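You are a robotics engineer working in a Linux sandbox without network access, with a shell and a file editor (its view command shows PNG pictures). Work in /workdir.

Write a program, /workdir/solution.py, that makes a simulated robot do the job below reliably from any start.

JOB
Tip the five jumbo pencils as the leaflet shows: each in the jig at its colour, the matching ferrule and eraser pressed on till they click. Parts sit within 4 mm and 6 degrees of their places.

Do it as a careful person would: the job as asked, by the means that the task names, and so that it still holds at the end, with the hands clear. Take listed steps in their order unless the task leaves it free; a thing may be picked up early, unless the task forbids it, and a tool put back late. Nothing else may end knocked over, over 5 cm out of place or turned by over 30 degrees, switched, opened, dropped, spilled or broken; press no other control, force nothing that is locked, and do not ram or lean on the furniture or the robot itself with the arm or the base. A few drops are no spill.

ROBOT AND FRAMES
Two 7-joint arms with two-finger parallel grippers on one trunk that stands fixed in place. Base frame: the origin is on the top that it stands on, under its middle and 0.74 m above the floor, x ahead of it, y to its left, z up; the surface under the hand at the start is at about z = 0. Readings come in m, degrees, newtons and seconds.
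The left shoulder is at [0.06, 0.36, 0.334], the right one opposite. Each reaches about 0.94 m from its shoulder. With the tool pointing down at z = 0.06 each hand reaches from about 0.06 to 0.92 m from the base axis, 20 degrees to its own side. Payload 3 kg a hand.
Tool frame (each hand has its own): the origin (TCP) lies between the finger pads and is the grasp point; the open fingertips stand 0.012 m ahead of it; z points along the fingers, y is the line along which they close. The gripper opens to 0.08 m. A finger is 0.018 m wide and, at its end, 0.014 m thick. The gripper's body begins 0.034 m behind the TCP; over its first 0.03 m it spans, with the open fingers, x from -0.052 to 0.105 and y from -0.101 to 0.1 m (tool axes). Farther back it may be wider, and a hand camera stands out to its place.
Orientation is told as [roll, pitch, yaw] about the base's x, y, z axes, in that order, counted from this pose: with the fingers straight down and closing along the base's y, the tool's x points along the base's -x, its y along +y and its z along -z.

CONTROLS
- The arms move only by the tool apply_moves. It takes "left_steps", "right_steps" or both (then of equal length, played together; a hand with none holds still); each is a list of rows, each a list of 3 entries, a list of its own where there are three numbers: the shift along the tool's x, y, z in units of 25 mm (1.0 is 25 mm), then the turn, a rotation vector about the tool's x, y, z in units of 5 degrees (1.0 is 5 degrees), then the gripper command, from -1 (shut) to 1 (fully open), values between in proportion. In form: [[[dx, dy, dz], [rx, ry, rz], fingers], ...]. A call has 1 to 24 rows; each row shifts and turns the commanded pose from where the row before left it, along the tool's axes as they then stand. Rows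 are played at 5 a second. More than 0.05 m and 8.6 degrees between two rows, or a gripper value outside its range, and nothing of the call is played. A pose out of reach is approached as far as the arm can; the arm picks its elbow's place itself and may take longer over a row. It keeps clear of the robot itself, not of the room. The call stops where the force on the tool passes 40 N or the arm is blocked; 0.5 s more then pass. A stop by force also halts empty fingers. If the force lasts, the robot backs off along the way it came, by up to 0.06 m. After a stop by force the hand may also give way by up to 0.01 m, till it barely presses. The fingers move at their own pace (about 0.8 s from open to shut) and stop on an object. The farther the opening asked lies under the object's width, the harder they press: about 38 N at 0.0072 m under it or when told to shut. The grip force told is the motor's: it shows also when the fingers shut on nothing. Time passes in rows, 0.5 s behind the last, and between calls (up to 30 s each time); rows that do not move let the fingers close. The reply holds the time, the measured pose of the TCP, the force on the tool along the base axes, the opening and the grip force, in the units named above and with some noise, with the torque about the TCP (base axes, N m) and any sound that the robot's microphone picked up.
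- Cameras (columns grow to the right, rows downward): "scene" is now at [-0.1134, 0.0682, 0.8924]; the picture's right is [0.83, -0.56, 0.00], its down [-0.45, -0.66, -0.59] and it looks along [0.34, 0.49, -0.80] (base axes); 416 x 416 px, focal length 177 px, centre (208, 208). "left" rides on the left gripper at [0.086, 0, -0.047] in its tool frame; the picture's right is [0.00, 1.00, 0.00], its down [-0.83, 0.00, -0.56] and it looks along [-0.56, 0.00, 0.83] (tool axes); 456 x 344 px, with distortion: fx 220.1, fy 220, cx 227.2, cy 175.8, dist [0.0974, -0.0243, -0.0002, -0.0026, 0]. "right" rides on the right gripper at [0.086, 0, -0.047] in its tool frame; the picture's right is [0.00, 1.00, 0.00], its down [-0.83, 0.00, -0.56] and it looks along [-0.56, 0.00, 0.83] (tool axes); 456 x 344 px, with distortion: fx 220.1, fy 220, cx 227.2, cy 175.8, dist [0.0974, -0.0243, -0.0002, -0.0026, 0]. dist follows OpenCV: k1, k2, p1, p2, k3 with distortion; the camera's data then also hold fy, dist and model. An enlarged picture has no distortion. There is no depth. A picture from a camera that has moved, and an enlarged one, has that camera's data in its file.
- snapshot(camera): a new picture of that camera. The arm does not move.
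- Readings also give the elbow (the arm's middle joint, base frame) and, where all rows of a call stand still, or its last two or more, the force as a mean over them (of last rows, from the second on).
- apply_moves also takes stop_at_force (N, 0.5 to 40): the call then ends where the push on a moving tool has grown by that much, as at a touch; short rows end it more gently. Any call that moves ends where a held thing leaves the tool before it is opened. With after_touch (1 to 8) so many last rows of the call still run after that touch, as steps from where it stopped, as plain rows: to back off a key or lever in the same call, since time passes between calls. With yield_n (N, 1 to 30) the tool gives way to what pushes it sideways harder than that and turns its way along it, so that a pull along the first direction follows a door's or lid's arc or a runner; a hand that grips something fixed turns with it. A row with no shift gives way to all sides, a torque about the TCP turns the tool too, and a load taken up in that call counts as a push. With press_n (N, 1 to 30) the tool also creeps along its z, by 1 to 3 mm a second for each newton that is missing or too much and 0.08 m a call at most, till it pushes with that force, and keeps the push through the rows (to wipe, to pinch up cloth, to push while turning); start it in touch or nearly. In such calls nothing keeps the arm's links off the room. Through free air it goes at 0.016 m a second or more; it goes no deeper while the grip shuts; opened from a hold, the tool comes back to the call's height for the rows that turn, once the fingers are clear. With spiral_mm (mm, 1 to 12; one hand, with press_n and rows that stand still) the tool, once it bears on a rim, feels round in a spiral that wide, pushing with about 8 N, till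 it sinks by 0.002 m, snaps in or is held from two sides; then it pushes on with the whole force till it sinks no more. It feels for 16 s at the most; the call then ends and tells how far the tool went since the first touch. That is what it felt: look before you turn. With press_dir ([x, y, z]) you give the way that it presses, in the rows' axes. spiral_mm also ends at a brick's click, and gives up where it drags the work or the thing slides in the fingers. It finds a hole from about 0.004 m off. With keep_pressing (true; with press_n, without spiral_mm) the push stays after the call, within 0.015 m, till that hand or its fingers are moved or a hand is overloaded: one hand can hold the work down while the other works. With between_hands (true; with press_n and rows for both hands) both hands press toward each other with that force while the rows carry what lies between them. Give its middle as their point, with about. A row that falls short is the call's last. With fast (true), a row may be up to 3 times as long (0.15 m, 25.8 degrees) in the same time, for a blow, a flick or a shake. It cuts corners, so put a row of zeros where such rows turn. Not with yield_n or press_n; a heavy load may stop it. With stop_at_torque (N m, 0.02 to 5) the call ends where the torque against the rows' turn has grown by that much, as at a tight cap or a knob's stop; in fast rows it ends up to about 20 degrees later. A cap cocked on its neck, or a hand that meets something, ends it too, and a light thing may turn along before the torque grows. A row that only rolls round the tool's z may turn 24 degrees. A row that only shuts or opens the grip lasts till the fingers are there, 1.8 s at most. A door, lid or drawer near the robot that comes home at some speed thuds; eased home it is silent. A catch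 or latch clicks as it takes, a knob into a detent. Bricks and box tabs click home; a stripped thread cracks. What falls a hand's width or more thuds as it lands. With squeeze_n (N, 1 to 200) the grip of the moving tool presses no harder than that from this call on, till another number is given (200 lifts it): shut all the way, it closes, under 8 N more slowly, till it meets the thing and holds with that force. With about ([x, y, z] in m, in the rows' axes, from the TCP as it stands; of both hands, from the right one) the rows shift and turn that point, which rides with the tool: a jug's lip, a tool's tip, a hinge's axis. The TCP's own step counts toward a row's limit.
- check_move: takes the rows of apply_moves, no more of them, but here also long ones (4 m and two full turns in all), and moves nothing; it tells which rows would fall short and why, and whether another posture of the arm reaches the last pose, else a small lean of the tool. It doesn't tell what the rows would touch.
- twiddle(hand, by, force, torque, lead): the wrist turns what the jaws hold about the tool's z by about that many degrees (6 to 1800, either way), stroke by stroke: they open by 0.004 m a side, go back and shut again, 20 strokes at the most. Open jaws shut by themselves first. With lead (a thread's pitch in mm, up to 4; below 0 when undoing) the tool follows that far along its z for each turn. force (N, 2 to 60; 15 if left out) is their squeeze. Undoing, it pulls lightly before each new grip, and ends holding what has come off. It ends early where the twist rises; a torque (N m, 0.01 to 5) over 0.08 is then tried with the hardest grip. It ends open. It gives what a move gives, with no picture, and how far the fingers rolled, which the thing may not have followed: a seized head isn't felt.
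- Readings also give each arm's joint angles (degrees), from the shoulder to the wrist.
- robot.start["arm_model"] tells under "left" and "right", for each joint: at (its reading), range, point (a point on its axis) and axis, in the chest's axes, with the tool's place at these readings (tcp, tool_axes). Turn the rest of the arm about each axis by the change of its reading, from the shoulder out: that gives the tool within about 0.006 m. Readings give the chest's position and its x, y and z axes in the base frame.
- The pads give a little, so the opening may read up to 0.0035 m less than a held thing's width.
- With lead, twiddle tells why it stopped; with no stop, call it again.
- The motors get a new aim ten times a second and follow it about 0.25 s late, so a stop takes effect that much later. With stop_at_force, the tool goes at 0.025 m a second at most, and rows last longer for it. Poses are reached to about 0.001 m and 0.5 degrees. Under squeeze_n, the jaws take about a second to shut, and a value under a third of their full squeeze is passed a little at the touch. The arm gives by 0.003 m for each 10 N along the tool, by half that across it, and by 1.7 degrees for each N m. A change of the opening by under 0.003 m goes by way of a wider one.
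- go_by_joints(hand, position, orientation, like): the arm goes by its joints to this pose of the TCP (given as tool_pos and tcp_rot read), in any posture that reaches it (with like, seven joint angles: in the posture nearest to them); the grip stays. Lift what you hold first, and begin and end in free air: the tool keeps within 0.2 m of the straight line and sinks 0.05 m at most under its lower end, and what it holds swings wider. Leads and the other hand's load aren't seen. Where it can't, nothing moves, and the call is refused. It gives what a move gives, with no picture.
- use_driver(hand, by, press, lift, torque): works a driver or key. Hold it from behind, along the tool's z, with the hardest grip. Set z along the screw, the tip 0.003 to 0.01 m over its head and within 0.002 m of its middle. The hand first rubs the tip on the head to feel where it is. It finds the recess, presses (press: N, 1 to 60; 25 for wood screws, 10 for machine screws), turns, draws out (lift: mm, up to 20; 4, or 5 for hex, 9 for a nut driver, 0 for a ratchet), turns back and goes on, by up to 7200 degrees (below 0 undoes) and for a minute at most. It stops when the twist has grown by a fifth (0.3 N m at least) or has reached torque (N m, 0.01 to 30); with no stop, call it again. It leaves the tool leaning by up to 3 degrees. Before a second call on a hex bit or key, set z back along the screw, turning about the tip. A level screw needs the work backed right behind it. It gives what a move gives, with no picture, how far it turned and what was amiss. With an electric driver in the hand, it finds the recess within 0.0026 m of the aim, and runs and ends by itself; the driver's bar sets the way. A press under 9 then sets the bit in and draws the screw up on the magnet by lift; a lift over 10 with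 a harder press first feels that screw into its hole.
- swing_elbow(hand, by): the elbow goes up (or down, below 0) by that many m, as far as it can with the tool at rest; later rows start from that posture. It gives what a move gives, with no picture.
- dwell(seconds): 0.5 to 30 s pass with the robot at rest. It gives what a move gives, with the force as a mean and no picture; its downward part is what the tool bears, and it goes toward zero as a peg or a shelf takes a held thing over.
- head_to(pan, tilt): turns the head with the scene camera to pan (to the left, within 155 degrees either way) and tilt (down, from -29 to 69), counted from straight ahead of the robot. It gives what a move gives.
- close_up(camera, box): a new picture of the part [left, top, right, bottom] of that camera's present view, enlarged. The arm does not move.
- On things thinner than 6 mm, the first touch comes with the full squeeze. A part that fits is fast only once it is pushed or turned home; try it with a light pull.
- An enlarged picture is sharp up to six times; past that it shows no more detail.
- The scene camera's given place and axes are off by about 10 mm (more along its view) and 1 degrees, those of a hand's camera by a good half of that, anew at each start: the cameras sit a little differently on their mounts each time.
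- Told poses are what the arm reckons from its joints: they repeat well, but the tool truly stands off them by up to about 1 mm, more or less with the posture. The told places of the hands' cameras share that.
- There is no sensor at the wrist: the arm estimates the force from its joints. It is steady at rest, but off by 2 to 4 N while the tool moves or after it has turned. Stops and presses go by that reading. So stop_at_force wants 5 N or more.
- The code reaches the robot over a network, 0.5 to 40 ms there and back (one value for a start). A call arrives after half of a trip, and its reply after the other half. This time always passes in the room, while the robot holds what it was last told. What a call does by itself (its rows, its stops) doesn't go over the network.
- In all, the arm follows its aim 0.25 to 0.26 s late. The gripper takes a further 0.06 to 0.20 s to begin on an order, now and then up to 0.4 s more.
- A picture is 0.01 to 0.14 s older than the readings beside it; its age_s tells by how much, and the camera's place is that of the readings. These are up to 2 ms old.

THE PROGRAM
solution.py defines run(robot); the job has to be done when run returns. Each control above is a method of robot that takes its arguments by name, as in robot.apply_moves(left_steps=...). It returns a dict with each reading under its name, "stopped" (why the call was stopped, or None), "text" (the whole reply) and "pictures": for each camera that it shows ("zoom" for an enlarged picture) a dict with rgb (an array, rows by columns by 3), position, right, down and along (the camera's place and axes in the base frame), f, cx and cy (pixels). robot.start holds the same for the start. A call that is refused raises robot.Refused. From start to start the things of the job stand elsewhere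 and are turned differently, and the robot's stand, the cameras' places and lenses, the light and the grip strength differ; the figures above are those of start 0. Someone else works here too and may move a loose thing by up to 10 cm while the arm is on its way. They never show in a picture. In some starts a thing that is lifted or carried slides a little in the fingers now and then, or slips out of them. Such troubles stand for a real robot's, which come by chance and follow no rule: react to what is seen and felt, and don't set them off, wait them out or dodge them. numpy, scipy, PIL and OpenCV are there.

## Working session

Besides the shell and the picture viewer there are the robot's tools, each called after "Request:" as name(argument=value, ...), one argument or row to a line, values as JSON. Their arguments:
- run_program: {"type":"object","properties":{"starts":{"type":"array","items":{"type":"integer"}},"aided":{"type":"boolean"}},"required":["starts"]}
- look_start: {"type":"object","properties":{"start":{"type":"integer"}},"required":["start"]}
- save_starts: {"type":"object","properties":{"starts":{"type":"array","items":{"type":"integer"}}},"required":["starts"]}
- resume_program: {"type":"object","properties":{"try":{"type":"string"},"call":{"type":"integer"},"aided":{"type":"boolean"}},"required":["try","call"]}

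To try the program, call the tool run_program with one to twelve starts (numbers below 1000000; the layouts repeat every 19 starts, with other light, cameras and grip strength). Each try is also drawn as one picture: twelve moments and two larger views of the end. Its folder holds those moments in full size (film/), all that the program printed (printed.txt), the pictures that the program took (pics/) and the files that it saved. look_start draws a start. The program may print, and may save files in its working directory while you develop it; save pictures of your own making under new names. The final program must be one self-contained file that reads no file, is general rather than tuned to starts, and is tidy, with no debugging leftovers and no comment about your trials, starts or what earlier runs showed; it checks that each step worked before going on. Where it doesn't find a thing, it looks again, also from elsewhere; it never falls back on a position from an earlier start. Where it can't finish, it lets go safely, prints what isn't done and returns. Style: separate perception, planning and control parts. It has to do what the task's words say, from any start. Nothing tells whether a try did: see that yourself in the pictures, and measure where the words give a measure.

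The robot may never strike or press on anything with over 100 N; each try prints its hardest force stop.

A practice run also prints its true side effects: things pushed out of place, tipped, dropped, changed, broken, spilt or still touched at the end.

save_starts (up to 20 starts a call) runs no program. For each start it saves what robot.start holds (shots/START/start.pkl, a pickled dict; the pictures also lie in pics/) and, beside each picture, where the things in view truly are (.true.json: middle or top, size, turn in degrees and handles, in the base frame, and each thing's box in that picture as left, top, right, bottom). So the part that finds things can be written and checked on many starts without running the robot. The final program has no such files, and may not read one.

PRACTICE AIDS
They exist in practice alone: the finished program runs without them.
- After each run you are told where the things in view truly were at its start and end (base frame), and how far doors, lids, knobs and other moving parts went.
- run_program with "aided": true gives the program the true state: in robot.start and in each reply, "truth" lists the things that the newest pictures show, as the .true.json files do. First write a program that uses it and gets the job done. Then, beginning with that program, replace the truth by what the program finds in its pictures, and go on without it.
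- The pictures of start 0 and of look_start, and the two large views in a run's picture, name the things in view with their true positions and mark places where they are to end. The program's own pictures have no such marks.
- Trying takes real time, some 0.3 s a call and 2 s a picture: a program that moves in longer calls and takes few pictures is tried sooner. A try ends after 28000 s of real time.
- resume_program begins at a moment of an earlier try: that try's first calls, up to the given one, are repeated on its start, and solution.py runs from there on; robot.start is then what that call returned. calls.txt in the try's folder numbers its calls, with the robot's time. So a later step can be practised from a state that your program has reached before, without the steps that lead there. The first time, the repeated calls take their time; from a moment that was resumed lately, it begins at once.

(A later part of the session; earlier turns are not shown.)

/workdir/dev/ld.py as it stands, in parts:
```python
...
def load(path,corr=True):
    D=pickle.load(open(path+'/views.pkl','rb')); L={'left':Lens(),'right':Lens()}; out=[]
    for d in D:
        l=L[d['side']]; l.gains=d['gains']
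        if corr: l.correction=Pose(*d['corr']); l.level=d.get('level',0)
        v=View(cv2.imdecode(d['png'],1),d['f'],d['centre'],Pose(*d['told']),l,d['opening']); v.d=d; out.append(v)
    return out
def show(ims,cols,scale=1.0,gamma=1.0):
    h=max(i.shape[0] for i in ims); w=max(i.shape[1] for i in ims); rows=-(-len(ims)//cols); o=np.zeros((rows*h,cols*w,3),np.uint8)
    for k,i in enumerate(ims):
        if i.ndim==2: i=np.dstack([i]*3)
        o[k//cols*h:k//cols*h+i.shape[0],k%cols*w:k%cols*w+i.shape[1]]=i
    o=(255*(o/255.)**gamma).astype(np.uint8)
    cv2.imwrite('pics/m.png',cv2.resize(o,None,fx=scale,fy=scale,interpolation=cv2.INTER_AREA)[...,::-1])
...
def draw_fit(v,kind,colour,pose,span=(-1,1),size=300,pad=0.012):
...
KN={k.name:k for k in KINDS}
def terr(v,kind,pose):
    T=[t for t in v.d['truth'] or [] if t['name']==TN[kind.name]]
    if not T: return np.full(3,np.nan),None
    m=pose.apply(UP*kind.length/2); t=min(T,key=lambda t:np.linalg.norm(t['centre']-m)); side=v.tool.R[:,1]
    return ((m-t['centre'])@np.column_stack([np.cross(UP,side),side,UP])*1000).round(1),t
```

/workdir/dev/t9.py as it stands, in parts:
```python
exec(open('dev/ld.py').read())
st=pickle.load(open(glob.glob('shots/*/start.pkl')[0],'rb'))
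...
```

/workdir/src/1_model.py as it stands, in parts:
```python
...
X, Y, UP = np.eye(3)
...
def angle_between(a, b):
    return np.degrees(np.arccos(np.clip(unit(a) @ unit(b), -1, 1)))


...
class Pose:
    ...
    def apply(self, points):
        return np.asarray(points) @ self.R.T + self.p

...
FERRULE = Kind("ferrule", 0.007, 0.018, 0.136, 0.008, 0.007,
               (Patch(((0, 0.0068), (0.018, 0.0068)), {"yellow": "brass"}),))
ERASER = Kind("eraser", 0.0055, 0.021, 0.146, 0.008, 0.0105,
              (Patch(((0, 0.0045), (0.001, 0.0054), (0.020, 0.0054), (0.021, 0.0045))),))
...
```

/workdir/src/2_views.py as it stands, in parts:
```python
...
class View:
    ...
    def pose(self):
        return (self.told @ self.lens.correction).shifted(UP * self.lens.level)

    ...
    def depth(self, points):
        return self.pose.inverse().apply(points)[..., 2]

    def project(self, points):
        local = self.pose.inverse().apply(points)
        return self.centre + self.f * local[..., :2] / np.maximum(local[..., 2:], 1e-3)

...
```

```bash
cd /workdir; cat > dev/mis.sh <<'E'
#!/bin/sh
# mis.sh RUN [before] [after]
grep -v '^  File\|^    ' runs/$1/o.txt | uniq | grep -B${2:-6} -A${3:-0} '!! MISHAP' | sed 's/| guess err/|g/; s/, /,/g' | cut -c1-${4:-170}
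E
chmod +x dev/mis.sh; grep -h END runs/016*/o.txt; for s in 38 39; do echo == $s; dev/mis.sh 016_start$s 12; done
```

```text
END real 1195 cpu 186 sim 771.6
END real 1326 cpu 196 sim 882.3
END real 891 cpu 100 sim 582.8
END real 1529 cpu 258 sim 968.6
END real 1304 cpu 206 sim 889.9
END real 1446 cpu 322 sim 806.9
== 38
   #390 go l 424.1 [0.1269,0.688,0.3144] [-0.1,38.2,160.2] q [-66,-32,-29,152,22,71,61] F [9.9,-0.4,-1.0] 0.0264 {'dq': 0.5}  
   #391 ap l 424.9 [0.127,0.688,0.3144] [-0.2,38.1,160.0] q [-66,-32,-29,152,22,72,61] F [9.5,-0.4,-1.2] 0.0264   
  fit v42 n1 blue pencil  match 0.35 moved [0.3,-0.3,0.3] err [-0.0,-0.4,-0.7] tilt 0.6/0 |g [-0.4,-0.2,-0.7] tilt 0.6/0
   #394 ap l 427.3 [0.1261,0.686,0.1613] [-0.2,38.1,160.0] q [-57,-10,-36,158,37,53,38] F [9.4,-0.7,-0.2] 0.0264   
  fit v43 n1 blue pencil  match 0.45 moved [0.4,0.0,0.3] err [0.5,-0.3,-0.7] tilt 0.7/0 |g [-0.0,-0.4,-0.7] tilt 0.6/0
  fit v43 n2 blue pencil  match 0.39 moved [0.1,0.1,0.3] err [0.4,-0.2,-0.9] tilt 0.8/0 |g [-0.0,-0.4,-0.7] tilt 0.6/0
   #396 ap l 428.3 [0.1275,0.6867,0.1508] [0.4,37.9,160.3] q [-56,-8,-37,158,40,52,36] F [9.9,-0.4,-0.5] 0.0264   
   #397 ap l 430.5 [0.1278,0.6869,0.1318] [-0.2,38.1,159.5] q [-55,-3,-37,157,44,51,31] F [-0.5,-0.5,-0.3] 0.0264 {'stop_at_force': 9}  
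   #398 ap l 432.0 [0.1278,0.6869,0.1318] [-0.2,38.1,159.5] q [-55,-3,-37,157,44,51,31] F [-0.7,-0.4,0.1] 0.0122   
   #399 ap l 433.9 [0.1274,0.6863,0.1616] [-0.2,38.1,159.5] q [-57,-10,-37,158,37,53,38] F [0.8,-1.1,0.6] 0.0122 {'stop_at_force': 20}  
   #400 ap l 436.1 [0.1279,0.6874,0.3146] [-0.1,37.8,160.3] q [-65,-32,-29,152,22,71,62] F [-0.1,-0.3,-0.2] 0.0112   
  fit v44 n1 blue pencil HELD match 0.00 moved [-0.3,0.6,-0.2] err [-0.7,-0.5,-1.4] tilt 0.2/1 |g [-0.4,-1.0,-1.4] tilt 0.2/1
!! MISHAP in pick the blue pencil has shifted in the fingers
--
   #719 ap r 755.2 [0.3121,0.3666,0.2107] [-0.3,-54.2,130.3] q [45,43,24,87,52,44,-107] F [0.3,-1.7,2.6] 0.0123   
  fit v103 n1 purple pencil  match 0.87 moved [0.5,0.4,0.1] err [-1.3,0.6,-0.4] tilt 0.1/0 |g [-1.6,-0.2,0.1] tilt 0.6/0
  fit v104 n1 purple ferrule HELD match 0.93 moved [1.7,-0.0,1.3] err [-2.6,0.1,0.5] tilt 0.4/179 |g [-2.5,0.1,2.6] tilt 0.2/179
   #723 ap r 756.4 [0.31,0.3661,0.1933] [0.6,-54.5,129.5] q [45,45,25,87,53,43,-108] F [-0.5,0.0,3.8] 0.0123   
  fit v105 n1 purple pencil  match 0.91 moved [-0.8,-0.1,1.8] err [-3.1,0.5,-0.7] tilt 0.0/0 |g [-1.3,0.6,-0.4] tilt 0.1/0
  fit v105 n2 purple pencil  match 0.90 moved [-0.3,-0.1,1.0] err [-2.1,0.6,-0.7] tilt 0.2/0 |g [-1.3,0.6,-0.4] tilt 0.1/0
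  fit v106 n1 purple ferrule HELD match 0.93 moved [0.3,-0.0,-0.2] err [-2.1,0.5,-0.1] tilt 0.4/179 |g [-2.4,0.5,0.0] tilt 0.3/179
   #726 ap r 757.6 [0.31,0.3674,0.167] [-0.4,-54.6,130.3] q [45,48,26,86,53,41,-110] F [-0.5,-1.3,2.7] 0.0123   
   #727 ap r 760.0 [0.3101,0.3667,0.1553] [-0.4,-54.6,130.3] q [44,49,26,86,54,41,-111] F [-1.4,1.9,3.6] 0.0123 {'stop_at_force': 7}  
   #728 ap r 762.9 [0.3106,0.3663,0.1551] [-0.5,-54.8,130.5] q [44,49,26,86,54,41,-112] F [0.4,0.3,7.8] 0.0123 {'press_n': 8}  
   #729 ap r 765.8 [0.3106,0.3673,0.1548] [-0.9,-55.0,130.8] q [44,49,26,86,54,40,-112] F [1.0,1.0,14.4] 0.0123 {'press_n': 12}  
   #730 ap r 768.7 [0.3117,0.3677,0.1546] [-0.9,-55.0,130.8] q [44,50,26,85,54,41,-112] F [0.6,0.1,14.9] 0.0123 {'press_n': 15}  
!! MISHAP in mount the purple ferrule did not go home
> recover cpu 185
   #731 ap r 770.6 [0.3101,0.3662,0.177] [-0.2,-54.5,130.2] q [44,47,26,86,53,42,-109] F [-1.0,1.4,0.3] 0.0123 {'stop_at_force': 20}  
   #732 ap r 771.6 [0.3123,0.366,0.2102] [-0.1,-54.5,130.2] q [44,44,26,87,52,43,-106] F [0.3,-0.5,-0.5] 0.0123   
> set_down right cpu 185
!! MISHAP in set_down there is no room to put the purple ferrule down
== 39
   #385 ap l 427.3 [0.2641,-0.1851,0.0317] [0.3,48.0,-40.0] q [56,60,11,72,9,93,22] F [1.4,0.3,-2.1] 0.0126   
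   #386 ap l 429.2 [0.2641,-0.1844,0.062] [0.3,48.0,-39.9] q [56,57,11,74,9,95,22] F [-0.3,1.7,-1.5] 0.0126 {'stop_at_force': 20}  
   #387 ap l 431.4 [0.2656,-0.1857,0.2145] [-0.2,48.1,-39.8] q [54,44,13,73,12,107,26] F [-0.3,-0.1,0.3] 0.0126   
  fit v41 n1 red ferrule HELD match 0.94 moved [-0.4,0.1,-0.7] err [-0.6,1.0,-0.7] tilt 0.4/1 |g [0.1,0.9,-0.9] tilt 0.2/1
> mount left cpu 142
   #389 go l 433.1 [0.3225,-0.0438,0.2234] [1.7,47.9,-25.2] q [42,24,8,104,14,98,21] F [-0.4,-1.5,-0.5] 0.0126 {'dq': 1.6}  
   #390 go l 434.6 [0.3081,0.1159,0.2148] [-0.3,48.5,-10.2] q [33,4,2,134,18,88,16] F [-0.3,-0.5,0.0] 0.0126 {'dq': 1.4}  
   #391 ap l 435.3 [0.3082,0.1159,0.2147] [-0.3,48.5,-10.3] q [33,4,2,134,18,88,16] F [-0.3,-0.4,0.7] 0.0126   
  fit v42 n1 red pencil  match 0.36 moved [-0.4,-0.5,-0.4] err [1.1,0.4,-0.3] tilt 0.5/0 |g [1.5,1.0,-0.4] tilt 0.4/0
  fit v43 n1 red ferrule HELD match 0.54 moved [0.4,0.3,0.5] err [0.2,0.8,-0.6] tilt 0.4/1 |g [-0.5,0.5,-0.7] tilt 0.2/1
   #395 ap l 436.3 [0.3064,0.1157,0.1983] [0.5,48.0,-9.7] q [33,5,2,135,18,86,16] F [-0.9,-0.2,0.8] 0.0126   
  fit v44 n1 red pencil  match 0.10 moved [1.4,-0.6,1.5] err [3.2,0.0,-0.3] tilt 0.6/0 |g [1.1,0.4,-0.3] tilt 0.5/0
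!! MISHAP in mount the red pencil is not where it was
--
   #819 ap l 866.6 [0.3161,0.0707,0.2121] [-0.1,-46.9,-170.1] q [19,4,15,135,30,80,-152] F [2.0,-1.7,-5.3] 0.0098   
  fit v131 n1 yellow ferrule  match 0.78 moved [0.4,0.0,-1.7] err [2.5,0.3,0.0] tilt 0.4/0 |g [1.0,0.2,-0.8] tilt 0.4/0
  fit v132 n1 yellow eraser HELD match 0.96 moved [0.2,-0.0,0.0] err [-0.5,0.1,-0.5] tilt 0.1/179 |g [-0.6,0.1,-0.3] tilt 0.1/179
   #823 ap l 867.6 [0.3165,0.0695,0.2025] [-0.1,-47.0,-169.6] q [20,5,15,136,30,79,-152] F [2.5,0.5,-5.5] 0.0098   
  fit v133 n1 yellow ferrule  match 0.78 moved [0.8,-0.0,-1.1] err [3.9,0.3,0.2] tilt 0.4/0 |g [2.5,0.3,0.0] tilt 0.4/0
  fit v133 n2 yellow ferrule  match 0.78 moved [0.5,-0.0,-0.8] err [3.4,0.3,0.2] tilt 0.4/0 |g [2.5,0.3,0.0] tilt 0.4/0
  fit v134 n1 yellow eraser HELD match 0.99 moved [-0.0,-0.0,-0.1] err [-0.1,0.1,-0.9] tilt 0.2/179 |g [-0.1,0.1,-0.9] tilt 0.1/179
   #826 ap l 868.8 [0.3169,0.0705,0.1772] [0.4,-47.2,-170.4] q [20,8,15,136,30,76,-154] F [1.1,-1.8,-4.3] 0.0098   
   #827 ap l 870.8 [0.3175,0.0692,0.1718] [0.4,-47.2,-170.4] q [20,9,15,136,30,75,-154] F [0.2,1.0,1.5] 0.0098 {'stop_at_force': 7} stopped in row 7 (left hand): the forc
   #828 ap l 873.7 [0.3179,0.0693,0.1713] [0.5,-47.2,-170.4] q [20,9,15,136,30,75,-154] F [1.0,0.2,9.7] 0.0098 {'press_n': 8}  
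   #829 ap l 876.6 [0.3183,0.0698,0.165] [0.6,-47.2,-170.5] q [20,10,15,136,30,74,-154] F [1.2,0.7,8.5] 0.0098 {'press_n': 12}  
   #830 ap l 879.5 [0.3199,0.0693,0.1641] [0.8,-47.2,-170.6] q [20,10,15,136,30,74,-154] F [-0.3,0.0,16.6] 0.0098 {'press_n': 15}  
!! MISHAP in mount the yellow eraser did not go home
> recover cpu 196
   #831 ap l 881.4 [0.3174,0.0704,0.1886] [0.1,-47.1,-170.1] q [19,6,15,136,30,77,-153] F [-0.7,2.2,-0.2] 0.0098 {'stop_at_force': 20}  
   #832 ap l 882.3 [0.3157,0.0702,0.2116] [0.1,-47.1,-170.1] q [19,4,15,135,30,80,-152] F [1.5,1.2,0.5] 0.0098   
> set_down left cpu 196
!! MISHAP in set_down there is no room to put the yellow eraser down
```

```bash
cd /workdir && echo == 40; dev/mis.sh 016_start40 5 | head -7; echo == 42; dev/mis.sh 016_start42 3 0 260;  echo == 46; dev/mis.sh 016_start46 12 | head -30; echo == 51; dev/mis.sh 016_start51 4 0 330
```

```text
== 40
   #509 ap l 581.7 [0.2559,0.0196,0.2136] [-0.1,49.4,-60.1] q [39,15,22,119,-4,96,4] F [-1.1,-0.5,2.5] 0.0128   
  fit v68 n1 green pencil  match 0.37 moved [1.0,0.3,1.2] err [1.0,2.1,-0.4] tilt 0.7/0 |g [-0.4,2.0,-0.4] tilt 0.8/0
  fit v69 n1 green ferrule HELD match 0.68 moved [-0.0,0.7,-0.1] err [-1.2,1.3,-0.8] tilt 0.2/1 |g [-1.1,0.7,-0.8] tilt 0.2/1
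   #513 ap l 582.8 [0.2559,0.0197,0.1971] [0.2,48.7,-59.9] q [39,16,22,120,-4,93,4] F [-1.0,0.8,2.2] 0.0128   
  fit v70 n1 green pencil  match 0.25 moved [-0.3,-0.3,-0.3] err [0.5,2.0,-0.4] tilt 0.9/0 |g [1.0,2.1,-0.4] tilt 0.7/0
!! MISHAP in mount the green pencil is not where it was
> recover cpu 100
== 42
PLAN blue pencil right cost 0.7 place None cpu 1.9
> pick blue pencil right cpu 87
   #324 go_by_joints REFUSED it found no way there; nothing moved {'hand': 'right','like': [24.140384602303556,-15.694689392294265,54.65747338012778,134.84833494625286,7.430652641699737,45.12492114248238,-146.0],'position': [0.1625027710596034,0.14097909181778
!! MISHAP in pick the right arm refused: it found no way there; nothing moved
--
PLAN blue pencil right cost 0.4 place None cpu 4.0
> pick blue pencil right cpu 152
   #472 go_by_joints REFUSED it found no way there; nothing moved {'hand': 'right','like': [41.29433655056624,-11.41474565697385,38.158932955850474,134.89734809354582,-0.8106476359703265,44.81392147305016,40.0],'position': [0.16247151966499598,0.14121327901487
!! MISHAP in pick the right arm refused: it found no way there; nothing moved
== 46
   #712 ap r 869.7 [0.3074,-0.2241,0.2177] [0.1,47.7,50.2] q [48,-5,-12,144,-11,88,-8] F [0.1,0.5,-2.1] 0.0099   
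  fit v114 n1 purple ferrule  match 0.45 moved [-0.7,0.2,-0.9] err [-0.9,-0.4,-1.0] tilt 0.2/0 |g [0.2,-0.6,-1.2] tilt 0.2/0
  fit v115 n1 purple eraser HELD match 0.64 moved [2.9,0.7,3.7] err [4.7,0.1,-2.0] tilt 2.9/2 |g [0.3,-0.6,-1.6] tilt 0.1/2
   #716 ap r 870.7 [0.3088,-0.2204,0.2129] [-0.2,44.7,49.7] q [48,-6,-12,145,-11,85,-8] F [1.1,-0.9,-1.6] 0.0099   
  fit v116 n1 purple ferrule  match 0.65 moved [0.5,0.1,0.5] err [-0.2,-0.3,-1.0] tilt 0.2/0 |g [-0.9,-0.4,-1.0] tilt 0.2/0
  fit v116 n2 purple ferrule  match 0.55 moved [0.5,-0.0,0.4] err [-0.3,-0.4,-0.9] tilt 0.2/0 |g [-0.9,-0.4,-1.0] tilt 0.2/0
  fit v117 n1 purple eraser HELD match 0.63 moved [3.0,-0.2,3.4] err [9.2,-1.1,-2.6] tilt 2.7/3 |g [5.0,-0.8,-2.3] tilt 0.2/3
   #719 ap r 872.0 [0.311,-0.2178,0.1867] [0.3,41.8,50.0] q [47,-5,-12,147,-10,78,-8] F [0.2,-0.5,-0.8] 0.0099   
   #720 ap r 874.1 [0.3113,-0.2174,0.1805] [0.3,41.8,50.0] q [47,-4,-12,148,-10,77,-8] F [0.1,0.3,1.8] 0.0099 {'stop_at_force': 7} stopped in row 8 (right hand): the forc
   #721 ap r 877.0 [0.3119,-0.2172,0.18] [0.2,41.8,50.0] q [47,-4,-12,148,-10,77,-8] F [-0.3,0.6,7.6] 0.0099 {'press_n': 8}  
   #722 ap r 879.9 [0.3126,-0.2166,0.1798] [0.2,41.7,50.0] q [47,-3,-12,147,-10,77,-8] F [1.6,0.0,11.8] 0.0099 {'press_n': 12}  
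   #723 ap r 882.8 [0.3127,-0.2166,0.1785] [0.2,41.7,50.0] q [47,-3,-12,147,-10,77,-8] F [0.7,1.0,14.7] 0.0099 {'press_n': 15}  
!! MISHAP in mount the purple eraser did not go home
> recover cpu 206
   #724 ap r 884.7 [0.311,-0.2183,0.2039] [0.3,41.8,50.0] q [47,-7,-11,147,-10,81,-8] F [-0.7,-0.7,-0.7] 0.0099 {'stop_at_force': 20}  
   #725 ap r 885.6 [0.3077,-0.224,0.2188] [-0.4,47.6,50.1] q [47,-6,-11,144,-11,88,-8] F [-1.3,-0.4,-0.2] 0.0099   
> set_down right cpu 206
   #726 go r 887.7 [0.2691,-0.1625,0.2268] [2.6,38.4,86.9] q [38,-15,17,151,-14,78,-26] F [-0.5,0.5,0.2] 0.0099 {'dq': 0.3}  
   #727 go r 889.1 [0.2347,-0.1302,0.2214] [-0.2,41.7,119.9] q [30,-25,42,159,-18,68,-44] F [-1.0,-0.8,-0.9] 0.0099 {'dq': 1.2}  
   #728 ap r 889.9 [0.2346,-0.1302,0.2214] [-0.2,41.7,119.8] q [30,-25,42,159,-18,68,-44] F [-1.0,-1.0,-0.8] 0.0099   
  fit v118 n1 purple eraser HELD match 0.00 moved [0.0,0.0,0.0] err [9.0,-0.4,-3.5] tilt 0.3/3 |g [9.0,-0.4,-3.5] tilt 0.3/3
!! MISHAP in set_down the purple eraser has shifted in the fingers
== 51
> pick yellow pencil right cpu 109
   #289 go r 265.6 [0.1444,0.1956,0.3125] [-0.1,-25.0,80.0] q [40,-7,42,137,9,24,-5] F [-2.0,-1.1,-0.2] 0.0261 {'dq': 0.4}  
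   #290 ap r 266.3 [0.1442,0.1955,0.3124] [-0.1,-25.0,80.1] q [40,-7,42,137,9,24,-5] F [-0.6,0.0,0.4] 0.0261   
   check right hand would fall short: row 1,2,3,4,5,6,7,8 (row 1: the arm would meet the other arm; short by 0.01 m and 0.0 degrees; another posture of the arm reaches the last pose)
!! MISHAP in pick the right arm does not reach down
--
   #497 ap r 503.3 [0.3043,-0.0761,0.3095] [0.0,-11.3,140.0] q [35,-29,10,150,18,61,-106] F [0.6,2.0,-2.0] 0.0266   
PLAN yellow pencil right cost 1.5 place None cpu 4.4
> pick yellow pencil right cpu 233
   #498 go_by_joints REFUSED it found no way there; nothing moved {'hand': 'right','like': [54.91483654327101,2.5677050845660006,22.11091512058016,128.15505861629936,32.41545638853938,42.36199775865475,-86.0],'position': [0.14627482859833718,0.19639770839566528,0.2744131675585032],'orientation': [7.378886860995359e-13,-24.999999
!! MISHAP in pick the right arm refused: it found no way there; nothing moved
--
   #651 go l 639.0 [0.5,0.1164,0.3251] [10.9,15.9,-133.3] q [14,-14,17,139,-14,41,-94] F [2.4,2.3,-1.3] 0.026 {'dq': 0.2}  
   #652 go l 641.5 [0.1907,-0.2655,0.1512] [0.1,25.1,90.0] q [45,28,30,123,-31,9,-171] F [1.5,2.3,0.3] 0.026 {'dq': 2.2}  
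   #653 ap l 642.2 [0.1909,-0.2653,0.1512] [0.2,25.2,90.2] q [45,28,30,123,-31,9,-171] F [1.1,2.2,0.1] 0.026   
   check left hand would fall short: row 3,4,5,6 (row 3: the arm would meet the robot's body; short by 0.01 m and 0.0 degrees; no clear posture reaches the last pose from here; it does with the tool turned by [-15.0,0.0,0.0] degrees about the base axes)
!! MISHAP in pick the left arm does not reach down
--
   #842 ap l 801.1 [0.3654,-0.1187,0.0173] [-0.1,0.1,0.2] q [39,37,17,120,-24,26,74] F [1.0,1.4,0.8] 0.026 {'stop_at_force': 9}  
   #843 ap l 802.9 [0.3654,-0.1187,0.0173] [-0.1,0.1,-0.3] q [39,37,17,120,-24,26,73] F [1.2,1.0,0.8] 0.013   
   #844 ap l 804.6 [0.3662,-0.1182,0.0472] [-0.1,0.1,-0.3] q [37,33,19,122,-22,28,72] F [-0.9,-0.2,-0.9] 0.013 {'stop_at_force': 20}  
   #845 ap l 806.9 [0.3639,-0.1202,0.2092] [0.2,-0.1,0.2] q [32,14,27,122,-9,46,64] F [-1.4,-0.8,-1.0] 0.0   
!! MISHAP in pick the purple ferrule slipped out
```

```bash
cd /workdir && cat > dev/v.py <<'E'
exec(open('dev/ld.py').read())
ims=[]; C={}
for a in sys.argv[1:]:
    r,ns=a.split(':'); r=r if '_' in r else sorted(glob.glob('runs/*_start'+r))[-1][5:]
    V=C[r]=C.get(r) or load('runs/'+r)
    for n in ns.split(','):
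        v=V[int(n)]; im=draw_fit(v,KN[v.d['kind']],v.d['colour'],Pose(*v.d['fit']),v.d['span'],size=260,pad=0.016)
        cv2.putText(im,r[-4:]+':'+n,(3,12),0,0.45,(255,255,255)); ims.append(im)
show(ims,min(6,len(ims)),1,0.8)
E
rm -f pics/m.png; python dev/v.py 38:42,43,44,103,104,105,106 39:42,43,44,131,133,134 40:68,69,70 46:114,115,116,117
```

```text
(no output)
```

View /workdir/pics/m.png

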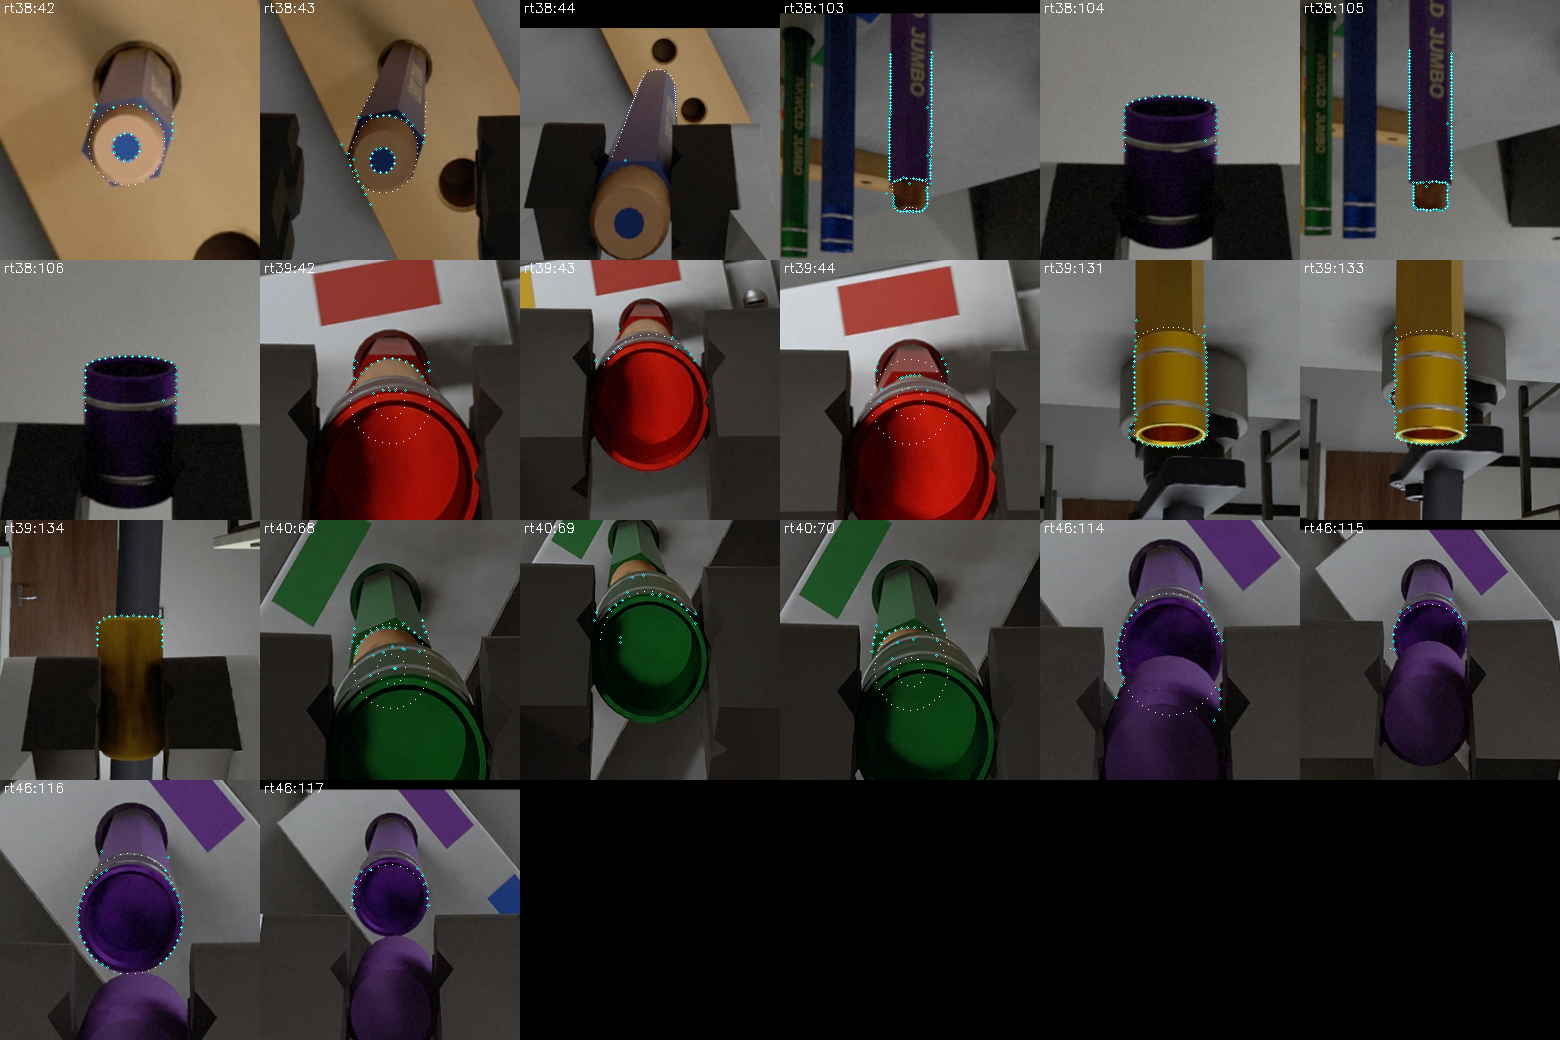

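```bash
cd /workdir && grep -H 'tilt [0-9.]*/1[0-9][0-9]' runs/016*/o.txt | awk '{print $1,$5,$6}' | sort | uniq -c; grep -A14 'HELD.*' runs/016_start51/o.txt | grep -n 'green ferrule\|snap' | tail -12 | cut -c1-170; grep -c snap runs/016*/o.txt; grep -h snap runs/016*/o.txt | grep -o "{'[a-z_]*': [0-9]*}" | sort | uniq -c; grep -h -o "'heard[^']*'" runs/016*/o.txt | sort | uniq -c; python - <<'E'
import pickle
L=pickle.load(open('dev/layouts.pkl','rb'))
import collections
print(collections.Counter((t['name'],t['tilt']) for k in L for t in L[k] if t['name'] in('ferrule','eraser plug')))
print([(k,t) for k in L for t in L[k] if t['name'] in('ferrule','eraser plug') and t['tilt']>20])
E
```

```text
      2 runs/016_start38/o.txt: purple ferrule
      2 runs/016_start39/o.txt: yellow eraser
129:   #801 ap l 747.9 [0.3042, 0.0659, 0.1546] [0.2, 12.0, -99.7] q [42, -5, 11, 154, -12, 40, -37] F [-0.4, -1.0, 8.1] 0.0127 {'press_n': 8}  ['heard: snap']
156:   #830 ap l 785.8 [0.306, -0.0296, 0.1528] [-0.1, -0.3, -80.4] q [40, 4, 18, 145, -2, 31, -22] F [-1.2, -0.4, 9.2] 0.0129 {'press_n': 8}  ['heard: snap']
runs/016_start38/o.txt:4
runs/016_start39/o.txt:9
runs/016_start40/o.txt:2
runs/016_start42/o.txt:10
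runs/016_start46/o.txt:9
runs/016_start51/o.txt:2
     27 {'press_n': 8}
      9 {'stop_at_force': 7}
     36 'heard: snap'
Counter({('eraser plug', 0): 94, ('ferrule', 0): 90, ('ferrule', 90): 4, ('eraser plug', 90): 1})
[(0, {'name': 'ferrule', 'centre': [0.328, 0.175, 0.007], 'size': [0.014, 0.014, 0.018], 'yaw': 179.0, 'tilt': 90, 'foot_top_z': [-0.003, 0.016]}), (1, {'name': 'eraser plug', 'centre': [0.309, -0.138, 0.005], 'size': [0.011, 0.011, 0.021], 'yaw': 176.0, 'tilt': 90, 'foot_top_z': [-0.001, 0.012]}), (5, {'name': 'ferrule', 'centre': [0.26, -0.221, 0.007], 'size': [0.014, 0.014, 0.018], 'yaw': 9.0, 'tilt': 90, 'foot_top_z': [-0.003, 0.016]}), (13, {'name': 'ferrule', 'centre': [0.321, -0.139, 0.007], 'size': [0.014, 0.014, 0.018], 'yaw': 23.0, 'tilt': 90, 'foot_top_z': [-0.002, 0.015]}), (15, {'name': 'ferrule', 'centre': [0.252, -0.143, 0.007], 'size': [0.014, 0.014, 0.018], 'yaw': 6.0, 'tilt': 90, 'foot_top_z': [-0.002, 0.015]})]
```

View /workdir/runs/016_start39/film.png

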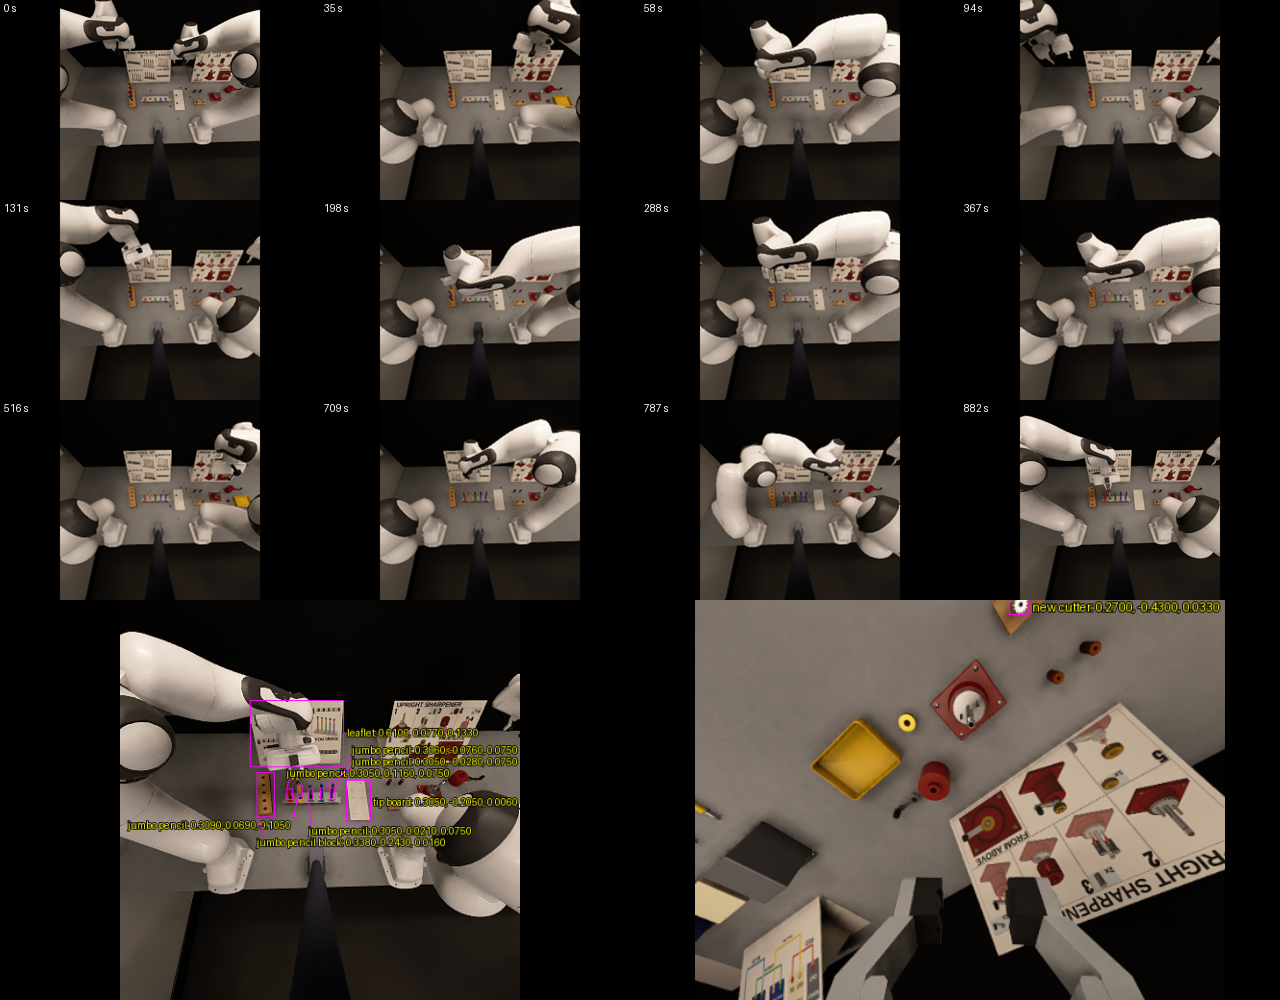

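```bash
cd /workdir && cat > dev/t5.py <<'E'
exec(open('dev/ld.py').read())
C=[]
for r in sorted(glob.glob('runs/016*')):
    for i,v in enumerate(load(r)):
        if v.d['tag']=='survey' or v.d['kind']=='pencil': continue
        k=KN[v.d['kind']]; p=Pose(*v.d['fit']); m=p.apply(UP*k.length/2)
        a=angle_between(v.pose.p-m,p.R[:,2]); C.append((abs(a-90),r[-2:],i,v,k,p,a))
ims=[]
for kind in (ERASER,FERRULE):
  for _,r,i,v,k,p,a in sorted([c for c in C if c[4] is kind and c[3].depth(c[5].p)<0.15],key=lambda c:c[0])[:8]:
    px=v.project(p.apply(np.outer((0,k.length),UP))); c=px.mean(0); h=0.014*v.f/v.depth(p.p); s=420; kk=s/2/h
    im=cv2.warpAffine(v.rgb,np.array([[kk,0,s/2-kk*c[0]],[0,kk,s/2-kk*c[1]]]),(s,s),flags=cv2.INTER_CUBIC)
    t=terr(v,k,p)[1]; cv2.putText(im,'%s:%d a%d tilt %s yaw %s'%(r,i,a,t and t['tilt'],t and t['yaw']),(3,14),0,0.5,(255,255,255)); ims.append(im)
show(ims,4,1,0.65)
E
rm -f pics/m.png; python dev/t5.py
```

```text
(no output)
```

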